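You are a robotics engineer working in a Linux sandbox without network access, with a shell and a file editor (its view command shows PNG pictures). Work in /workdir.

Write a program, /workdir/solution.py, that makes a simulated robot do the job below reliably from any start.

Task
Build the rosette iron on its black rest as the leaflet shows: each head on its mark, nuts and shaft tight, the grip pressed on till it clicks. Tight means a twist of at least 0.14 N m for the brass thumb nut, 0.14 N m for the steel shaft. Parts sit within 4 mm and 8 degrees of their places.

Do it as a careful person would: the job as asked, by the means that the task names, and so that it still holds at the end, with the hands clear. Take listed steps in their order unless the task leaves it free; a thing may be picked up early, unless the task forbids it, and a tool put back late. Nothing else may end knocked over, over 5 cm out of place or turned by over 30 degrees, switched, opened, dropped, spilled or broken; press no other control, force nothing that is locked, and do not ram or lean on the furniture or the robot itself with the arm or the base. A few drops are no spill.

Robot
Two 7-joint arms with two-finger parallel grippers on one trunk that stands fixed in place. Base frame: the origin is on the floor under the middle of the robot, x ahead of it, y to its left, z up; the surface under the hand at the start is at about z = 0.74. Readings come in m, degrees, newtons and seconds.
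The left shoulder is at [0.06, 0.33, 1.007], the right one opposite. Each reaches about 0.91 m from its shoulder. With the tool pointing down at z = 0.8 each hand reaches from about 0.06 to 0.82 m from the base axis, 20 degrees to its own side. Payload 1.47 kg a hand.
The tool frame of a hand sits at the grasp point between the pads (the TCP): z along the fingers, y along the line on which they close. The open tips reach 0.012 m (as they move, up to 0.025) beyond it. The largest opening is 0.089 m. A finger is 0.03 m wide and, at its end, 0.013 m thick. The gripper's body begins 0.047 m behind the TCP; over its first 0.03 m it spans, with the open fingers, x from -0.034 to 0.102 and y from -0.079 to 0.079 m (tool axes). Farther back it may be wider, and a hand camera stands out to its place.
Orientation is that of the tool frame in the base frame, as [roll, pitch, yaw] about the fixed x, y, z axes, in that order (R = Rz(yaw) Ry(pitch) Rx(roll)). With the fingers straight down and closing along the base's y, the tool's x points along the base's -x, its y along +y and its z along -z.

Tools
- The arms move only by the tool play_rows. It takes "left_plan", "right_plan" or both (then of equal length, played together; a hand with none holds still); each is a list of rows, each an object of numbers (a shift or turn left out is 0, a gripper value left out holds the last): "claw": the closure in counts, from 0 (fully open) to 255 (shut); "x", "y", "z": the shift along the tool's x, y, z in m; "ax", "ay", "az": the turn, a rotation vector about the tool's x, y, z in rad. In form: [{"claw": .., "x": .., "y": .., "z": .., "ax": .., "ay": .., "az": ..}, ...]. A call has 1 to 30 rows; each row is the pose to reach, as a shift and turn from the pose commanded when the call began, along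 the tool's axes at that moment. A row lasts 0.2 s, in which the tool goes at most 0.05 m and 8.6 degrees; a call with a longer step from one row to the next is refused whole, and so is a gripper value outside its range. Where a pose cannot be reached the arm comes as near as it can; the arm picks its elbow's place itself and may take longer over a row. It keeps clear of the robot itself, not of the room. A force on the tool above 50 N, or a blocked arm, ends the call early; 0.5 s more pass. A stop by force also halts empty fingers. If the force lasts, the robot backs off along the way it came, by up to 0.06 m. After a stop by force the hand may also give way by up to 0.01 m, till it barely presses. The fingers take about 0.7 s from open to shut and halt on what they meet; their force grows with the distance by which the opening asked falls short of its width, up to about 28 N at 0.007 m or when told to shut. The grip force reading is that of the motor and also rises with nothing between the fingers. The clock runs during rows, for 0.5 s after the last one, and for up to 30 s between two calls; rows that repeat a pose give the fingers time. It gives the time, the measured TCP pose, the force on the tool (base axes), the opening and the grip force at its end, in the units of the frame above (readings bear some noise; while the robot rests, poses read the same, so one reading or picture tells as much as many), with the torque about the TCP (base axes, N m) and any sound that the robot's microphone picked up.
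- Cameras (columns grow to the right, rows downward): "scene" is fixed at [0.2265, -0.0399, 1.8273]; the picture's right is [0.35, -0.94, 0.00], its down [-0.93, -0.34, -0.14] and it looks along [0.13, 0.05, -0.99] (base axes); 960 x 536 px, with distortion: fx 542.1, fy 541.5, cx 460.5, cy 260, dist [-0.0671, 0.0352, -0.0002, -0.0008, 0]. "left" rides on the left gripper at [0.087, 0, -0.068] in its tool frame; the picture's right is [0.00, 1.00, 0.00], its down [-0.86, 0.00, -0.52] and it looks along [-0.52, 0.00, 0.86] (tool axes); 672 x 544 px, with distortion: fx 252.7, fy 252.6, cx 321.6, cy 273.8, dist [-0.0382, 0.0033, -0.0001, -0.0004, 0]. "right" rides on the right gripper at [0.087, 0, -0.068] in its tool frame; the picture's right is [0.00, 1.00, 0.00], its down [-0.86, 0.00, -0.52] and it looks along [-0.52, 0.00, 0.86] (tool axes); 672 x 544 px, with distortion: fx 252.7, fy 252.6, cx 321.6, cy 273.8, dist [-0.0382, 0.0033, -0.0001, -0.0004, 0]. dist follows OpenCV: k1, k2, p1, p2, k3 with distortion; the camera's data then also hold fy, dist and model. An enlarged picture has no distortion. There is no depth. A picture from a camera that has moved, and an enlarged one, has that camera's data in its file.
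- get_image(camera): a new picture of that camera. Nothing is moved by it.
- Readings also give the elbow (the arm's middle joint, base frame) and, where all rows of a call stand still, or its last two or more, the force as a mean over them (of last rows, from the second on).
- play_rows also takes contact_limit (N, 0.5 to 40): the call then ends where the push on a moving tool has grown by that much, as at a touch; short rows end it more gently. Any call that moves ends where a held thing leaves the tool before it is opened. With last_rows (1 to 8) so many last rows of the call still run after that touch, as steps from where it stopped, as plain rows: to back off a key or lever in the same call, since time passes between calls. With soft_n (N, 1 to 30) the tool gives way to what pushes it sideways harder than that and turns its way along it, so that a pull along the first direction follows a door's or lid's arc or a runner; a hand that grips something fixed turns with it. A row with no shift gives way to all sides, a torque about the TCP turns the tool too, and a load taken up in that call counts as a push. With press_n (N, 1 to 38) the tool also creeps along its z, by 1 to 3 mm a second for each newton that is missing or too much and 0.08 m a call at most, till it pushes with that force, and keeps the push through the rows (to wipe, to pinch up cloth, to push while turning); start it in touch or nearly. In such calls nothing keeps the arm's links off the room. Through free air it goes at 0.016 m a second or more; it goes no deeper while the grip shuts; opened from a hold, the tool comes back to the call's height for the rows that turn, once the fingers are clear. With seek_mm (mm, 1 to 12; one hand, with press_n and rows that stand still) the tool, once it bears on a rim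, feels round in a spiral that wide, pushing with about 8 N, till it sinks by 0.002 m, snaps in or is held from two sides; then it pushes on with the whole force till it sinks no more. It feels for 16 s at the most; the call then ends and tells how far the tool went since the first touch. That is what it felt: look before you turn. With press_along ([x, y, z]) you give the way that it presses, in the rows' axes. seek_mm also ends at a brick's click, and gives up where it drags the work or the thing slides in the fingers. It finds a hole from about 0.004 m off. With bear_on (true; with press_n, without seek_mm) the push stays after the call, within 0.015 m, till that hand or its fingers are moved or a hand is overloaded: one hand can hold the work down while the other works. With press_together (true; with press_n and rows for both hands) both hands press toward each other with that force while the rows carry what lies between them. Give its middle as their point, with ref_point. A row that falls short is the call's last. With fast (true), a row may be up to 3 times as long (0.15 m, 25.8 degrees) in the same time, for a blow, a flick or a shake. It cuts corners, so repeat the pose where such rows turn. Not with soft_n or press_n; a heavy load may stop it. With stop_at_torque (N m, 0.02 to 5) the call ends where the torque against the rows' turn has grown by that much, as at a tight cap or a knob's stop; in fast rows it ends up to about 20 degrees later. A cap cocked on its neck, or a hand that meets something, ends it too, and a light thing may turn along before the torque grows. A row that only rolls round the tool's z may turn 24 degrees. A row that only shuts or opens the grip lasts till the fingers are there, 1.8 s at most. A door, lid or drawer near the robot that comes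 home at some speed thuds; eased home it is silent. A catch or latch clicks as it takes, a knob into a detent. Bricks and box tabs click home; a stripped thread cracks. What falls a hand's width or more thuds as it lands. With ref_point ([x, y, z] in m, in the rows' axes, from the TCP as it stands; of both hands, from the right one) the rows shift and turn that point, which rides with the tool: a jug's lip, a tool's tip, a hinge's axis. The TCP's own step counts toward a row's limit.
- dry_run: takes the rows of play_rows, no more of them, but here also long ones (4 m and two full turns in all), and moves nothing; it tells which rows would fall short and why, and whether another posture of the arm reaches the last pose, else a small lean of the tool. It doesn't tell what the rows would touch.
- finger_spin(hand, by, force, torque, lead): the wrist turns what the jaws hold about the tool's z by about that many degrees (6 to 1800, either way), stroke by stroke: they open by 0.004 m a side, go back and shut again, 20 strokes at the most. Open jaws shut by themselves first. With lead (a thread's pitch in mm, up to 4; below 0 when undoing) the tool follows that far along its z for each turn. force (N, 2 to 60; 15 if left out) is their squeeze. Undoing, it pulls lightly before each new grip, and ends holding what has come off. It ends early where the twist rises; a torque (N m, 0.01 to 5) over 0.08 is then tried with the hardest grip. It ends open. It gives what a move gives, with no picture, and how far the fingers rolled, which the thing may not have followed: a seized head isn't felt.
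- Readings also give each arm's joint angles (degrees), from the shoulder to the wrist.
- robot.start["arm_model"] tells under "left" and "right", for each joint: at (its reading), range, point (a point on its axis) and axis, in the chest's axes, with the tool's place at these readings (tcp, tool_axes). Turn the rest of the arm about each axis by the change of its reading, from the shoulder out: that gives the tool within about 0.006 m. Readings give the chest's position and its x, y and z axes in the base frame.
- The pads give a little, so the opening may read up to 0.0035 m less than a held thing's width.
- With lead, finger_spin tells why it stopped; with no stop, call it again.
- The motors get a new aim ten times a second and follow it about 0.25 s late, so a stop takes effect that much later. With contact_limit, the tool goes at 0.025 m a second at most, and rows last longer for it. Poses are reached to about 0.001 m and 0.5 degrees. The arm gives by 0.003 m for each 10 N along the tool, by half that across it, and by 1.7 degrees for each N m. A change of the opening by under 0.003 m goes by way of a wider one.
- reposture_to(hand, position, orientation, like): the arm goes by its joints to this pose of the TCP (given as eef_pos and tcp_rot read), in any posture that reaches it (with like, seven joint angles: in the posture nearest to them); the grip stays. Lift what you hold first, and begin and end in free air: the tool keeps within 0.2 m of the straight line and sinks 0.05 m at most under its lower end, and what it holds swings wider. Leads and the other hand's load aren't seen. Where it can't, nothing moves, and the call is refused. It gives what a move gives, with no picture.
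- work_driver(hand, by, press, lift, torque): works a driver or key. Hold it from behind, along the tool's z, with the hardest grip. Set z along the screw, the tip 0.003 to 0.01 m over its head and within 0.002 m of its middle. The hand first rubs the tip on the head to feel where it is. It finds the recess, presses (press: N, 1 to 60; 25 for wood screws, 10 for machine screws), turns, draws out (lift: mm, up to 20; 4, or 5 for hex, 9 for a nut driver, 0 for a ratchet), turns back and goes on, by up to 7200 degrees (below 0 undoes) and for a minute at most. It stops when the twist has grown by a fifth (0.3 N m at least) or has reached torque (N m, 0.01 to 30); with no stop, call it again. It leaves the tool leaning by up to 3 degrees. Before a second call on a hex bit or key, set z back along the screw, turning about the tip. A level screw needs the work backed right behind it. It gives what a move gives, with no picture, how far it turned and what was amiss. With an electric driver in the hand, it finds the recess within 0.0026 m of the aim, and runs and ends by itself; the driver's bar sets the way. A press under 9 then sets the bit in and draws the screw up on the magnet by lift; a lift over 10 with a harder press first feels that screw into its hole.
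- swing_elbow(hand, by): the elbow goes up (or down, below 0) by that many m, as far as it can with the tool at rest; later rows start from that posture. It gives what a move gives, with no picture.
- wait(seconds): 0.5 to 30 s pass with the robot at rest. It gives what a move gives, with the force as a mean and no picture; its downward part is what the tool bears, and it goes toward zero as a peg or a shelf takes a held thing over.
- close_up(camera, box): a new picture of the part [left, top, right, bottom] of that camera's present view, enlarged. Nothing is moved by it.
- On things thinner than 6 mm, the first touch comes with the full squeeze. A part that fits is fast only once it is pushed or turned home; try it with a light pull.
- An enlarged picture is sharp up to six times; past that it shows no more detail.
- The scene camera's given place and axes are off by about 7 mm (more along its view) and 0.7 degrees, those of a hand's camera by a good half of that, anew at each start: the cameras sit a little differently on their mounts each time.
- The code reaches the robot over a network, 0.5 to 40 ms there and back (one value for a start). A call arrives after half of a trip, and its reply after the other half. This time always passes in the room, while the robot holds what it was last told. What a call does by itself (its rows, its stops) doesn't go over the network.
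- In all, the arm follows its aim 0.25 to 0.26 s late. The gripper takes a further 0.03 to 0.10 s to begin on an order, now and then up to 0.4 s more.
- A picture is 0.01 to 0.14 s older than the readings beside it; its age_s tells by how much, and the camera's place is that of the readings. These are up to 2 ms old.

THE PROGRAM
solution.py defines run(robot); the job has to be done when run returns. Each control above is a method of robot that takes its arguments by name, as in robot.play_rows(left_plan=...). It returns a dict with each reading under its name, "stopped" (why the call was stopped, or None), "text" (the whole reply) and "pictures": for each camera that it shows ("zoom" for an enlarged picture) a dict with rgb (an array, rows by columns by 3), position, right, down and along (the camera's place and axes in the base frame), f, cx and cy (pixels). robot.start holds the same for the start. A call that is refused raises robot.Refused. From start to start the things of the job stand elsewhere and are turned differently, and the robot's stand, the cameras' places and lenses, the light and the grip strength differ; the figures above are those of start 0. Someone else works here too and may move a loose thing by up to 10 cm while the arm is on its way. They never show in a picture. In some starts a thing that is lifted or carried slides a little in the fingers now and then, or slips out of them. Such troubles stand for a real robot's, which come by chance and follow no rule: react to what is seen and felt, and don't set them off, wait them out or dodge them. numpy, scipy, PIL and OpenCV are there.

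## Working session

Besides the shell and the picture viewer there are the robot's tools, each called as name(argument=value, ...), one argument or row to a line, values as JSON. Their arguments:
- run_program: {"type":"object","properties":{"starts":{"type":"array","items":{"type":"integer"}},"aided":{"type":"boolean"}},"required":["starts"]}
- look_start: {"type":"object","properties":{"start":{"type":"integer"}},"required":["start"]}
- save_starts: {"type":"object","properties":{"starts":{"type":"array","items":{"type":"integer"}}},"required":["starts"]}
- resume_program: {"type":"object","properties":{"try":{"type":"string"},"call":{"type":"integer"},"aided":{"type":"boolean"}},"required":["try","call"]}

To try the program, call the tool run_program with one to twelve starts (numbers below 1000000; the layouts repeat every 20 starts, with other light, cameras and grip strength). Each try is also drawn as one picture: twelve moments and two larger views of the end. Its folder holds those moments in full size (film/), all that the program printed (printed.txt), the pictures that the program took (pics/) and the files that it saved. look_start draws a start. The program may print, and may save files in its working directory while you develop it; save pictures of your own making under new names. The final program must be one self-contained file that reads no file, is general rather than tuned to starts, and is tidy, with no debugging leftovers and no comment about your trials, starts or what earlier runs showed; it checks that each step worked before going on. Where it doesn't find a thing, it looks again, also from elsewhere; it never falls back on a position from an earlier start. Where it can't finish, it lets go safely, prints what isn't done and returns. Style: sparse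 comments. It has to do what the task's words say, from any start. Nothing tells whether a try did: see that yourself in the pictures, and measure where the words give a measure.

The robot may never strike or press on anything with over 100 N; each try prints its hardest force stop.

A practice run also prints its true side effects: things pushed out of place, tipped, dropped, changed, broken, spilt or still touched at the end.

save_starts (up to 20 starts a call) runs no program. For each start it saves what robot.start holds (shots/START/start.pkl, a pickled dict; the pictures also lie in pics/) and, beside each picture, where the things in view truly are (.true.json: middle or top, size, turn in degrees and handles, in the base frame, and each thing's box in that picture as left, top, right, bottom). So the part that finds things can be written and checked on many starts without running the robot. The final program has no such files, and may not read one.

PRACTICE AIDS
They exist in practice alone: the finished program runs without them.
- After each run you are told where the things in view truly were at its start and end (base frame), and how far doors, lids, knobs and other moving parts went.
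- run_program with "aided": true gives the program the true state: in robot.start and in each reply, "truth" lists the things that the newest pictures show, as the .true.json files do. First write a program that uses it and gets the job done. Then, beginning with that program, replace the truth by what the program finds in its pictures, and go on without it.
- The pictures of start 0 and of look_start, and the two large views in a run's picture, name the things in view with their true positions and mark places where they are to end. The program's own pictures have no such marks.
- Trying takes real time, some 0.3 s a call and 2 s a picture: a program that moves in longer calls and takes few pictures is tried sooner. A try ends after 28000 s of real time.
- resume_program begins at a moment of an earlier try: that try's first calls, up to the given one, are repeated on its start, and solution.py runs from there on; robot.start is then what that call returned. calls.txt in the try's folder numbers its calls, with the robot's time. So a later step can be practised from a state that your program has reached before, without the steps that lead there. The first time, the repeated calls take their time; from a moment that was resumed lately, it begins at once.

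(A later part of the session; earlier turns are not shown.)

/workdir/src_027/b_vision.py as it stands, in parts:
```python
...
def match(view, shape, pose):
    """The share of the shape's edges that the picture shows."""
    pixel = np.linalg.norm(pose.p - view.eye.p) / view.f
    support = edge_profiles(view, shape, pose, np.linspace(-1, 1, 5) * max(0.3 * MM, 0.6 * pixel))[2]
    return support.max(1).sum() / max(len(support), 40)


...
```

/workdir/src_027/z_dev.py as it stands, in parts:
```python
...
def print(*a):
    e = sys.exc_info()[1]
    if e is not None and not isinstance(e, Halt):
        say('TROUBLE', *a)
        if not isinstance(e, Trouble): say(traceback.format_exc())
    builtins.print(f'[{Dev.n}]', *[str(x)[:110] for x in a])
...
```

View /workdir/v/m.png

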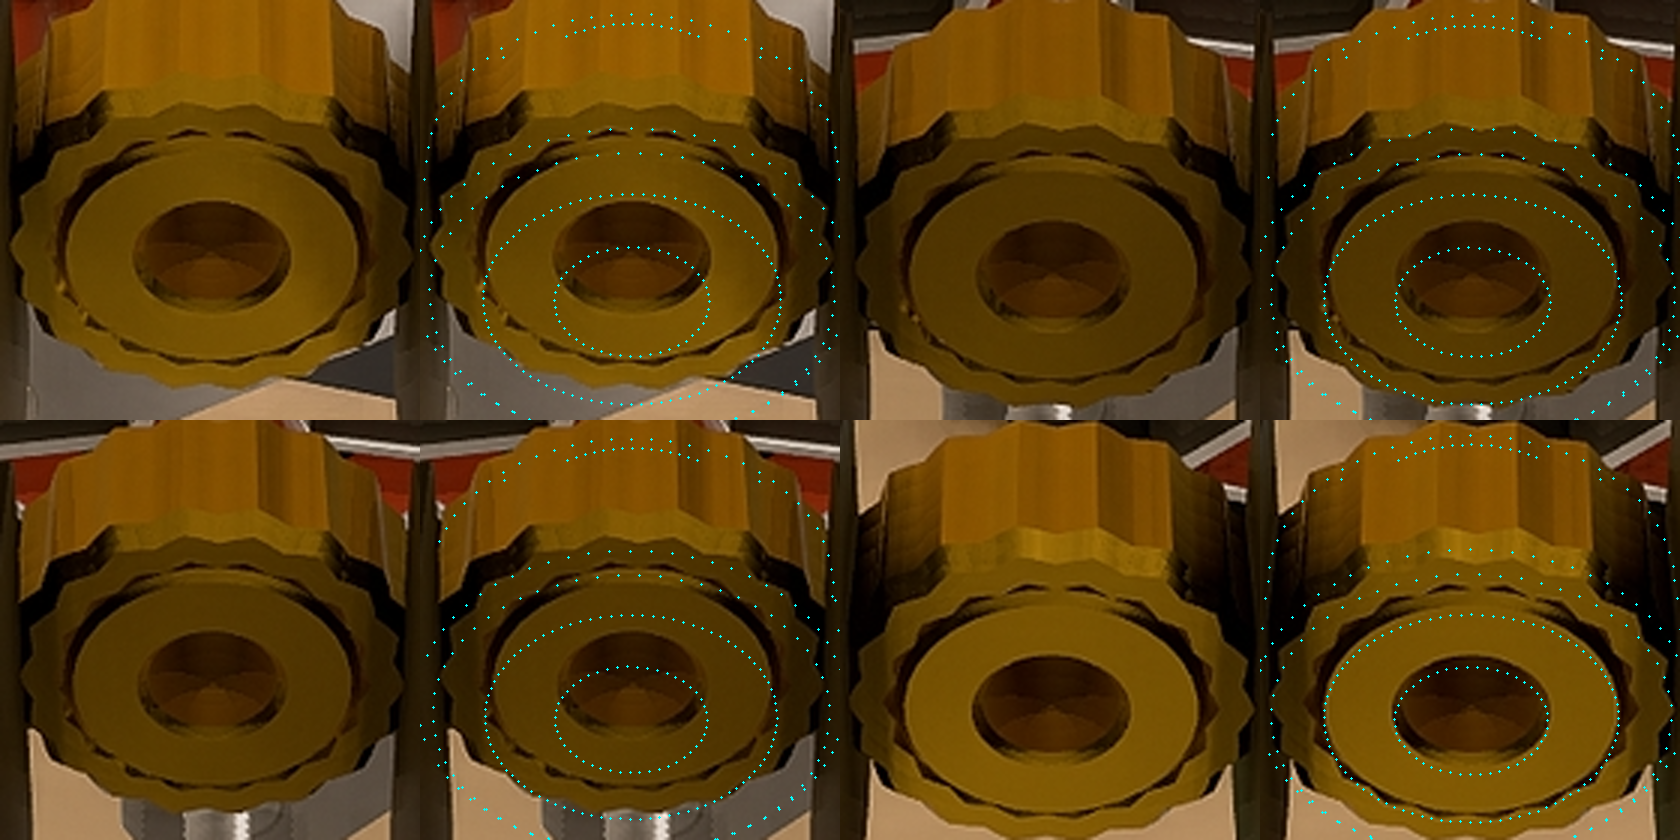

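```bash
cd /workdir; cat > /tmp/h.py <<'E'
import sys,re,glob,numpy as np
np.set_printoptions(precision=1,suppress=True,linewidth=200)
from collections import defaultdict
E=defaultdict(list)
num=r'\[\s*([-\d.]+)\s+([-\d.]+)\s+([-\d.]+)\s*\]'
for f in sorted(glob.glob('/workdir/runs/0*/trace.txt')):
    run=f.split('/')[-2]
    if int(run[:3])<19: continue
    for l in open(f):
        m=re.match(r'\[(\d+) \d+\]\s+prior '+num+r' yaw \S+ tilt (\S+)',l)
        if m: pr=np.array([float(m[k]) for k in (2,3,4)]); pt=float(m[5])
        m=re.match(r'\[(\d+) \d+\]\s+hold (\w+) '+num+r' yaw \S+ tilt (\S+) score (\S+) ERR '+num,l)
        if m:
            p=np.array([float(m[k]) for k in (3,4,5)]); e=np.array([float(m[k]) for k in (8,9,10)])
            if m[2]=='heart' or m[2]=='star': e[:2]=0
            E[m[2]].append(e)
            if np.hypot(*e[:2])>1.7 or abs(e[2])>1.7 or np.linalg.norm(p-pr)>2: print(run,m[1],m[2],'d',p-pr,'tilt',pt,m[6],'score',m[7],'err',e)
for k,e in E.items(): e=np.array(e); print(k,len(e),np.percentile(np.hypot(*e[:,:2].T),[50,90]),np.percentile(abs(e[:,2]),[50,90]))
E
python3 /tmp/h.py
```

```text
019_start25 526 grip d [0.1 0.  0.1] tilt 178.9 178.4 score 1.31 err [-1.6  0.8  1.1]
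019_start46 337 nut d [2.1 0.1 1.1] tilt 180.0 179.3 score 1.64 err [-0.9  0.5  1.2]
019_start46 487 guard d [0.6 0.  0.3] tilt 18.1 18.0 score 1.46 err [-2.7  0.2 -0.6]
019_start47 231 nut d [0.6 0.  0.2] tilt 179.9 179.4 score 1.49 err [-0.2 -1.7 -0.1]
020_start22 315 star d [-20.2   0.3  16.5] tilt 102.0 123.8 score 1.18 err [ 0.   0.  -9.7]
020_start22 319 star d [-0.3  0.5  0. ] tilt 123.8 124.1 score 1.22 err [0.  0.  7.7]
020_start22 333 star d [-0.5  0.1  3.7] tilt 179.9 179.7 score 1.24 err [0.  0.  0.2]
020_start22 738 guard d [-0.4 -0.4  0. ] tilt 0.1 0.3 score 1.37 err [-1.5 -0.8 -1.9]
020_start43 547 nut d [-0.4  0.   0.1] tilt 6.1 5.1 score 1.87 err [ 0.9 -0.6 -1.8]
020_start43 995 nut d [0.7 0.  0.2] tilt 120.0 111.8 score 1.59 err [-1.6 -1.4 -1.7]
020_start43 997 nut d [0. 0. 0.] tilt 111.8 111.7 score 1.52 err [-1.6 -1.5 -1. ]
020_start43 1108 nut d [-0.4  0.  -0.8] tilt 108.1 100.6 score 1.80 err [-1.6  1.2 -1.2]
020_start43 1110 nut d [0. 0. 0.] tilt 100.6 100.9 score 1.78 err [-1.1 -0.8 -2.2]
020_start43 1142 nut d [-0.9  0.1 -0.2] tilt 96.0 96.3 score 1.78 err [-0.8 -0.5 -2.1]
020_start64 79 flower d [0.4 1.2 5.5] tilt 179.8 179.8 score 1.36 err [-0.4  0.1 -0.5]
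020_start64 100 wheel d [ 0.   0.4 13.6] tilt 180.0 179.5 score 1.61 err [-0.1 -0.1  0.1]
020_start65 88 flower d [2.2 0.5 0. ] tilt 179.9 179.8 score 1.25 err [-0.6 -0.1  0.4]
020_start65 528 grip d [ 1.3 -0.2  0.6] tilt 179.7 179.2 score 1.21 err [-0.5  1.   2.4]
020_start65 536 grip d [-0.1  0.3  0.2] tilt 179.2 178.8 score 1.17 err [0.1 1.  2.5]
021_start66 221 shaft d [1.8 0.1 8.9] tilt 108.3 116.2 score 1.32 err [-0.3 -0.  -0.3]
021_start66 275 nut d [-2.   0.1  0. ] tilt 126.2 106.6 score 1.50 err [-1.3 -0.1  0.4]
021_start66 305 nut d [ 6.1 -0.1 -4.1] tilt 180.0 170.5 score 1.23 err [ 3.4 -0.3  2.3]
021_start66 307 nut d [0.  0.1 0. ] tilt 170.5 170.5 score 1.28 err [ 4.1 -1.   1.5]
021_start66 367 nut d [ 0.3  0.1 -0.3] tilt 179.9 179.6 score 1.77 err [16.7 91.  59. ]
021_start66 380 nut d [0.6 0.  0.1] tilt 179.9 179.9 score 1.82 err [51.4 31.  50.7]
021_start66 392 nut d [ 0.   0.1 -0.5] tilt 180.0 179.8 score 1.73 err [ 75.5 109.6  59. ]
021_start66 405 nut d [ 0.2 -0.1 -0.2] tilt 180.0 179.7 score 1.88 err [103.6   0.6  50.6]
021_start66 417 nut d [ 0.4  0.  -0.1] tilt 180.0 179.7 score 1.82 err [ 73.3 -15.7  48.2]
021_start66 429 nut d [ 0.1  0.  -0.4] tilt 179.9 179.8 score 1.76 err [-68.5 -20.8  49.2]
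021_start66 651 nut d [ 0.1 -0.1 -0.4] tilt 180.0 179.6 score 1.55 err [-0.8 -0.1 -1.8]
021_start66 699 nut d [ 0.   0.  -0.3] tilt 179.9 179.6 score 1.57 err [-0.8 -0.3 -1.9]
021_start66 891 nut d [ 0.3  0.  -0.3] tilt 179.8 179.8 score 1.60 err [-0.6 -0.1 -1.9]
022_start63 56 flower d [ 0.7 -0.1  1.7] tilt 179.9 179.5 score 1.33 err [ 0.7 -1.9  0.4]
022_start63 129 cross d [0.7 0.3 2.4] tilt 179.9 178.3 score 1.37 err [-0.2 -0.1  1.2]
022_start71 572 guard d [-2.   0.1 -0.5] tilt 0.2 0.3 score 1.27 err [ 0.  -0.6 -2.2]
022_start71 591 guard d [-6.8  0.3  3.3] tilt 0.0 0.2 score 1.28 err [-5.4 -2.7 -5.7]
022_start75 406 guard d [ 0.5  0.5 -0.5] tilt 0.1 0.8 score 1.07 err [-0.8  0.9 -2.5]
022_start75 420 guard d [ 0.5  0.5 -0.4] tilt 0.1 0.7 score 1.19 err [ 0.1 -0.  -2.1]
022_start75 434 guard d [ 0.6  0.5 -0.5] tilt 0.2 0.7 score 1.14 err [-0.5 -0.  -2.4]
022_start75 448 guard d [ 0.3  0.5 -0.6] tilt 0.1 0.8 score 1.19 err [-0.6  0.2 -2.9]
022_start75 462 guard d [ 0.8  0.5 -0.6] tilt 0.2 1.3 score 0.99 err [-0.4  0.4 -3. ]
022_start76 444 guard d [-0.4  0.4 -0.2] tilt 0.0 0.4 score 1.22 err [-0.3 -0.  -2.8]
022_start76 459 guard d [0.  0.4 0.1] tilt 0.1 0.5 score 1.14 err [-1.3 -0.8 -2.2]
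022_start76 476 guard d [-0.5  0.4  0.2] tilt 0.1 0.2 score 1.25 err [-0.5 -1.  -2. ]
022_start76 490 guard d [-0.6  0.4  0.2] tilt 0.0 0.2 score 1.22 err [-0.2 -0.5 -2.9]
022_start77 572 guard d [2.2 0.1 0. ] tilt 36.2 36.3 score 1.51 err [-1.   0.3 -1.8]
022_start77 662 guard d [ 1.  -0.1  2.3] tilt 60.1 41.8 score 1.80 err [-0.8  0.9  0.5]
022_start77 682 guard d [-1.1  0.1  2.2] tilt 60.0 39.7 score 1.85 err [-0.2  1.7  0.1]
022_start77 684 guard d [0. 0. 0.] tilt 39.7 39.7 score 1.87 err [-0.8  2.3  0.6]
022_start77 691 guard d [0. 0. 0.] tilt 39.7 39.7 score 1.86 err [-0.2  2.   0.3]
022_start77 696 guard d [0. 0. 0.] tilt 39.7 39.8 score 1.86 err [-1.   1.8  0.7]
022_start77 701 guard d [0.1 0.  0. ] tilt 39.8 39.8 score 1.80 err [-1.1  2.2  1.1]
022_start77 744 guard d [-2.4 -0.1  1.4] tilt 60.0 42.5 score 1.77 err [-0.9  2.2  0. ]
022_start77 746 guard d [0. 0. 0.] tilt 42.5 42.3 score 1.81 err [-0.2  2.5  0.3]
024_start63 84 star d [ 0.   0.1 18.2] tilt 179.9 179.4 score 1.37 err [ 0.   0.  -0.5]
024_start63 432 grip d [ 0.7 -0.1 10.8] tilt 179.8 177.1 score 1.32 err [-1.5  0.7  0.2]
024_start77 85 wheel d [0.5 0.2 0.4] tilt 179.8 179.9 score 1.37 err [-1.7  0.4 -0.1]
024_start77 249 nut d [0.6 0.1 0.4] tilt 180.0 179.1 score 1.43 err [-1.7 -0.6  0. ]
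024_start80 349 nut d [2.1 0.  1. ] tilt 180.0 179.3 score 1.64 err [-1.   0.5  0.7]
025_start64 192 cross d [-2.7  0.1 -0.1] tilt 179.8 167.7 score 1.57 err [ 0.7 -0.1 -0.2]
025_start72 495 nut d [-0.6 -0.1 -0.5] tilt 54.1 54.5 score 1.95 err [ 0.9 -1.5 -0.6]
026_start64 350 nut d [ 0.8 -0.1  0.3] tilt 89.8 88.9 score 1.83 err [-0.4  2.  -0.1]
027_start26 128 heart d [-0.8 -0.1  4. ] tilt 179.9 179.4 score 1.27 err [0.  0.  1.1]
027_start26 145 cross d [-1.3  0.   4.7] tilt 180.0 179.7 score 1.41 err [ 0.1 -0.7 -0.1]
027_start26 423 shaft d [-0.3 -0.2  0. ] tilt 180.0 179.7 score 0.91 err [ 0.5 -0.2  1.9]
027_start59 368 shaft d [ 0.4 -0.4  0.2] tilt 179.8 179.7 score 0.96 err [ 1.4 -0.1  2.5]
027_start74 296 nut d [ 0.2  0.  -0.1] tilt 179.6 179.3 score 1.69 err [ 0.   2.2 21. ]
027_start74 368 nut d [0.9 0.  0.1] tilt 180.0 179.6 score 1.40 err [ -0.4 -81.9  49.6]
027_start77 82 flower d [-0.7  0.   2. ] tilt 179.8 179.2 score 1.21 err [-0.8 -1.5  0.8]
027_start77 130 heart d [ 2.2 -0.1  0.2] tilt 179.8 179.5 score 1.17 err [0.  0.  0.1]
028_start26 501 grip d [-1.6 -0.1 -0.5] tilt 179.9 178.9 score 1.18 err [-1.1  1.8 -2.1]
028_start26 509 grip d [ 0.2  0.  -0.3] tilt 178.9 178.3 score 1.23 err [-1.2  2.1 -1.7]
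028_start43 173 heart d [-0.8  0.2  9.9] tilt 179.9 178.4 score 1.37 err [0. 0. 0.]
028_start43 578 guard d [1. 0. 3.] tilt 179.9 179.0 score 1.50 err [-0.5  0.2 -0.2]
028_start63 103 heart d [1.1 0.  6.9] tilt 179.9 179.6 score 1.29 err [ 0.   0.  -0.5]
028_start64 259 nut d [-0.4  0.1  0.3] tilt 47.9 48.4 score 1.63 err [-0.7  1.6  0.3]
028_start64 528 nut d [1.2 0.1 0.6] tilt 42.1 41.9 score 1.55 err [ 1.7 -2.   0.8]
028_start74 90 wheel d [ 1.2 -0.1  5.3] tilt 179.8 178.9 score 1.32 err [-0.3 -0.7 -0.2]
028_start74 152 nut d [2.3 0.  1. ] tilt 179.9 179.1 score 1.30 err [ 1.  -0.7  0.9]
028_start74 160 nut d [1.2 0.  0.8] tilt 179.1 178.1 score 1.16 err [ 2.3 -0.   1.7]
028_start74 188 nut d [1.5 0.  1.2] tilt 178.1 177.1 score 1.18 err [ 3.5 -0.6  3.3]
028_start74 221 nut d [-0.6  0.1  0.6] tilt 177.1 176.0 score 1.59 err [ 2.6 -1.7  2.4]
028_start77 68 flower d [1.1 0.4 0. ] tilt 179.8 179.9 score 1.27 err [-1.8 -0.1 -0.6]
028_start77 117 heart d [ 2.6 -0.1  0.9] tilt 179.8 179.4 score 1.09 err [ 0.   0.  -0.5]
028_start77 472 grip d [ 1.1 -0.1  0.3] tilt 179.8 179.1 score 1.12 err [-1.8 -0.   0.5]
028_start80 119 star d [-0.3 -0.1  3.6] tilt 179.9 179.7 score 1.38 err [ 0.   0.  -0.2]
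028_start80 134 heart d [-0.2 -0.2  3.8] tilt 174.0 174.2 score 1.38 err [ 0.   0.  -0.4]
flower 54 [0.7 1.5] [0.3 0.7]
wheel 56 [0.7 1.2] [0.4 0.9]
star 52 [0. 0.] [0.5 0.8]
heart 51 [0. 0.] [0.3 0.7]
cross 51 [0.5 1. ] [0.3 0.8]
nut 303 [0.7 1.4] [0.5 1.5]
shaft 42 [0.8 1.2] [0.6 1.4]
guard 73 [0.8 2. ] [0.5 2.2]
grip 36 [0.8 1.7] [0.9 1.6]
```

```bash
cd /workdir && ls && wc -l src/*.py && cat tools/build.sh && cat src/d_arm.py
```

```text
cal10.pkl
cal2.pkl
exp
pics
runs
shots
solution.py
src
src_014
src_020
src_027
start0
tools
v
   237 src/a_shapes.py
   174 src/b_vision.py
   250 src/c_find.py
   270 src/d_arm.py
   191 src/e_bench.py
   238 src/f_cell.py
   405 src/g_hands.py
   328 src/h_job.py
    82 src/z_dev.py
  2175 total
#!/bin/bash
# usage: build.sh [final | extra files]
cd /workdir
if [ "$1" = final ]; then cat src/[a-y]_*.py > solution.py; else cat src/[a-y]_*.py src/z_dev.py "$@" > solution.py; fi
python3 -c "
import runpy; runpy.run_path('/workdir/solution.py')" && wc -l solution.py


# ---------------------------------------------------------------- the arms

GIVE = 0.3 * MM  # along the tool, for each newton

# a point on a screw in the base frame and in the tool's, the screw's axis in the tool's, the opening between strokes,
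# and the wrist's range
Stance = namedtuple('Stance', 'centre pivot axis opening low high')


def split_turn(R):
    """A tool's orientation as its yaw and its lean away from straight down (a level rotation vector)."""
    axis = np.cross(-UP, R[:, 2])
    lean = unit(axis) * np.arctan2(np.linalg.norm(axis), -R[2, 2])
    return Pose([0, 0, 0], turn(-lean) @ R).yaw, lean


def join_turn(yaw, lean):
    return turn(lean) @ pointing_down(UP, yaw).R


def as_row(step):
    return dict(zip(('x', 'y', 'z', 'ax', 'ay', 'az'), step.tolist()))


def claw_for(gap):
    return int(np.clip(round((1 - gap / 0.0888) * 255), 0, 255))


class Arm:
    def __init__(self, robot, hand):
        self.robot, self.hand, self.side = robot, hand, 1 if hand == 'left' else -1
        self.reply = robot.start
        self.model = robot.start['arm_model'][hand]
        self.chest = Pose(robot.start['chest position'], np.array(robot.start['chest axes']).T)
        self.shoulder = self.chest.out(self.model['point'][0])
        self.lens = robot.start['pictures'][hand]
        self.camera = self.pose.inverse() * camera_pose(self.lens)
        self.mount, self.gain = np.zeros(6), wood_balance(self.lens['rgb'])
        self.aim, self.samples = self.pose, 1
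        self.wall, self.jaws = np.inf, np.zeros(3)
        self.load = self.rest = self.home = None
        self.source, self.clicked, self.balked = None, False, False

    def reading(self, name):
        return self.reply[f'{self.hand}_{name}']

    @property
    def pose(self):
        rotation = Rotation.from_euler('xyz', self.reading('tcp_rot'), degrees=True)
        return Pose(self.reading('eef_pos'), rotation.as_matrix())

    @property
    def parked(self):
        return np.linalg.norm(self.aim.p - self.home.p) < 0.01

    @property
    def gap(self):
        return self.reading('finger_gap')

    def bearing(self, p):
        return np.arctan2(p[1] - self.shoulder[1], p[0] - self.shoulder[0]) / DEG

    def twist(self, pose):
        """How far the wrist is wound from its middle at this pose."""
        return wrap(split_turn(pose.R)[0] - self.bearing(pose.p))

    def forward(self, angles):
        """The tool's pose, and each joint's axis and place."""
        pose, axes, points = self.chest, [], []
        turns = turn(unit(np.array(self.model['axis'])) * (np.subtract(angles, self.model['at']) * DEG)[:, None])
        for axis, point, R in zip(self.model['axis'], self.model['point'], turns):
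            axes.append(pose.R @ axis)
            points.append(pose.out(point))
            pose = pose * Pose(point - R @ point, R)
        return pose * Pose(self.model['tcp'], np.array(self.model['tool_axes']).T), np.array(axes), np.array(points)

    def solve(self, angles, goal, free=1):
        """The nearest joint angles that reach goal, or None."""
        for _ in range(25):
            pose, axes, points = self.forward(angles)
            error = np.r_[goal.p - pose.p, turn_of(goal.R @ pose.R.T)]
            if np.linalg.norm(error) < 2 * MM:
                return angles
            slopes = np.c_[np.cross(axes, pose.p - points), axes].T * free
            step = slopes.T @ np.linalg.solve(slopes @ slopes.T + 1e-4 * np.eye(6), error) / DEG
            angles = angles + step / max(1, np.abs(step).max() / 20)
        return None

    def strain(self, angles, margin):
        """Above 0 where a joint is near its end, the elbow or wrist nearly straight, or the elbow near the wall."""
        if angles is None:
            return np.inf
        low, high = np.array(self.model['range'], float).T
        low[3:6], high[4] = (22, -115, 6), 115
        _, axes, points = self.forward(angles)
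        elbow = points[3, 1] + 0.1 * abs(axes[3, 1]) + 0.045
        return max((low - angles).max(), (angles - high).max(), (elbow - self.wall) / (3 * MM)) + margin

    def posture(self, goal):
        """Easy joint angles that reach goal, or None."""
        for swing in (0, 25, -25, 50, -50):
            angles = np.array([-self.side * self.bearing(goal.p), 15, swing, 100, 0, 65, self.side * self.twist(goal)])
            angles = self.solve(angles, goal, [1, 1, 0, 1, 1, 1, 1])
            if self.strain(angles, 5) < 0:
                return angles
        return None

    def follows(self, poses):
        """Whether the arm gets along these poses from its present posture."""
        angles = np.array(self.reading('joint angles'))
        allowed = max(self.strain(angles, 2) + 0.5, 0)
        for pose in poses:
            angles = self.solve(angles, pose)
            if self.strain(angles, 2) > allowed:
                return False
        return self.strain(angles, 3) < 0 and abs(angles[2]) < 75

    def spare_reach(self, tool):
        """How much farther the arm could stretch at this pose."""
        along = tool.R[:, 2]
        outward = unit(np.cross(np.cross(tool.p - self.shoulder, UP), along))
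        return 0.642 - np.linalg.norm(tool.p - 0.247 * along - 0.076 * outward - self.shoulder)

    def call(self, name, **arguments):
        try:
            self.reply = getattr(self.robot, name)(**arguments)
        except self.robot.Refused as refusal:
            raise self.balk(f'was refused a move: {refusal}') from refusal
        stopped = self.reply['stopped']
        self.clicked |= 'snap' in self.reply['text']
        if self.load and (self.gap < 3 * MM or 'left the tool' in (stopped or '')):
            self.take_aim_from_readings()
            raise Trouble(f'the {self.load.kind} slipped')
        return stopped

    def play(self, rows, **options):
        return self.call('play_rows', **{f'{self.hand}_plan': rows}, **options)

    def take_aim_from_readings(self):
        self.aim, self.samples = self.pose, 1

    def balk(self, why):
        self.take_aim_from_readings()
        self.balked = True
        return Trouble(f'the {self.hand} arm {why}')

    def refine_aim(self):
        self.samples = min(self.samples + 1, 6)
        off = self.aim.inverse() * self.pose
        self.aim = self.aim * Pose(off.p / self.samples, turn(turn_of(off.R) / self.samples))

    def row(self, pose):
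        step = self.aim.inverse() * pose
        return as_row(np.r_[step.p, turn_of(step.R)])

    def path(self, goals, step=0.04):
        """Poses from the present aim by way of the goals, turning the way that the wrist can."""
        poses = []
        for a, b in zip([self.aim, *goals], goals):
            (_, lean_a), (_, lean_b) = split_turn(a.R), split_turn(b.R)
            yaw_a, yaw_b = (self.bearing(pose.p) + self.twist(pose) for pose in (a, b))

            def at(s):
                R = join_turn(yaw_a + s * (yaw_b - yaw_a), lean_a + s * (lean_b - lean_a))
                return Pose(a.p + s * (b.p - a.p), R)

            swing = 100 * max(angle_between(at(s + 0.01), at(s)) for s in np.linspace(0, 1, 5))
            count = int(np.ceil(max(np.linalg.norm(b.p - a.p) / step, swing / 8.2, 1e-6)))
            poses += [at(s) for s in np.arange(1, count + 1) / count]
        return poses

    @property
    def lag(self):
        return np.linalg.norm(self.pose.p - self.aim.p)

    def move(self, *goals, step=0.04, gap=None, settle=2):
        """Through free air, by way of the goals."""
        poses = self.path(goals, step) + [goals[-1]] * settle
        for part in np.array_split(poses, -(-len(poses) // 21)):
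            rows = [self.row(pose) for pose in part]
            if gap is not None:
                rows[0]['claw'] = claw_for(gap)
            stopped = self.play(rows)
            self.aim = part[-1]
            if stopped or self.lag > 0.025:
                raise self.balk(f'did not get through: {stopped or "it fell short"}')
        if self.lag > (2 if settle else 6) * MM:
            self.play([self.row(self.aim)] * 3)
        if settle and self.lag > 2.5 * MM:
            self.take_aim_from_readings()
            self.move(goals[-1], goals[-1], goals[-1], step=step, settle=0)
        if self.lag > 6 * MM:
            raise self.balk('fell short')
        if settle:
            self.refine_aim()

    def reposture(self, goal):
        angles = self.posture(goal)
        if angles is None:
            raise self.balk(f'cannot reach {goal.p.round(2)}')
        stopped = self.call('reposture_to', hand=self.hand, position=goal.p.tolist(), like=angles.tolist(),
                            orientation=Rotation.from_matrix(goal.R).as_euler('xyz', degrees=True).tolist())
        self.aim, self.samples = goal, 6
        if stopped:
            raise self.balk(f'was stopped: {stopped}')

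    def touch(self, goal, limit, step):
        """Straight toward goal till something is felt; tells whether it was."""
        start, poses = self.aim, self.path([goal], step)
        for part in np.array_split(poses, -(-len(poses) // 30)):
            stopped = self.play([self.row(pose) for pose in part], contact_limit=limit)
            self.aim = part[-1]
            if stopped:
                way = unit(goal.p - start.p)
                self.aim = Pose(start.p + way * ((self.pose.p - start.p) @ way), self.aim.R)
                if self.lag > 2 * MM:
                    self.take_aim_from_readings()
                return True
        return False

    def roll(self, stance, gap, degrees, step, push=0.0, sink=0.0, **options):
        """Centres, sets the fingers, bears down by push and turns clockwise, sinking on the way."""
        count = int(np.ceil(abs(degrees) / step))
        shift = self.aim.into(stance.centre) - stance.pivot
        steps = [np.r_[shift, 0, 0, 0]] * 2
        steps += [np.r_[shift + stance.axis * (push + sink * share), stance.axis * degrees * DEG * share]
                  for share in np.arange(push == 0, count + 1) / count]
        rows = [as_row(step) for step in steps]
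        rows[1]['claw'] = claw_for(gap)
        stopped = self.play(rows, ref_point=stance.pivot.tolist(), **options)
        self.aim = self.aim * Pose(stance.pivot + steps[-1][:3], turn(steps[-1][3:])) * Pose(-stance.pivot)
        if stopped:
            self.take_aim_from_readings()
        return stopped

    def drive(self, stance, degrees, step, push=0.0, pitch=0.0, limit=None):
        """One stroke on a screwed part, from open to open; tells whether the twist reached limit."""
        twist = self.twist(self.aim)
        start = np.clip(twist, stance.low + max(degrees, 0), stance.high + min(degrees, 0))
        back_step = 24 if stance.axis[2] == 1 else 8
        if abs(start - twist) > 1 and self.roll(stance, stance.opening, twist - start, back_step):
            raise Trouble('the open hand was stopped at the screw')
        self.refine_aim()
        options = {'stop_at_torque': limit} if limit else {}
        stopped = self.roll(stance, 0, degrees, step, GIVE * push, pitch * degrees / 360, **options)
        relief = stance.axis * (0 if stopped else -GIVE * push)
        self.play([as_row(relief), as_row(relief) | {'claw': claw_for(stance.opening)}])
        self.aim = self.aim * Pose(relief)
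        if stopped and 'torque' not in stopped:
            raise Trouble(f'the turning hand was stopped: {stopped}')
        return bool(stopped)

    def grip(self, gap=0.0):
        self.play([{'claw': claw_for(gap)}])

    def look(self, points):
        """An enlarged picture that takes in these points."""
        local = (self.pose * self.camera).into(points)
        ray = local[:, :2] / np.maximum(local[:, 2:], 0.02)
        square = np.minimum((ray ** 2).sum(1, keepdims=True), 3)
        ray = ray * (1 + self.lens['dist'][0] * square + self.lens['dist'][1] * square ** 2)
        size = np.array(self.lens['rgb'].shape[1::-1])
        pixels = np.clip(ray * self.lens['f'] + [self.lens['cx'], self.lens['cy']], 0, size)
        half = size / 2 * np.clip(((np.ptp(pixels, axis=0) + 16) / size).max(), 1 / 6, 1)
        middle = np.clip((pixels.min(0) + pixels.max(0)) / 2, half, size - half)
        box = np.round(np.r_[middle - half, middle + half]).astype(int).tolist()
        picture = self.robot.close_up(camera=self.hand, box=box)['pictures']['zoom']
        return View(picture, self.mount, self.gain, camera_pose(picture) * self.camera.inverse(), self.gap)
```

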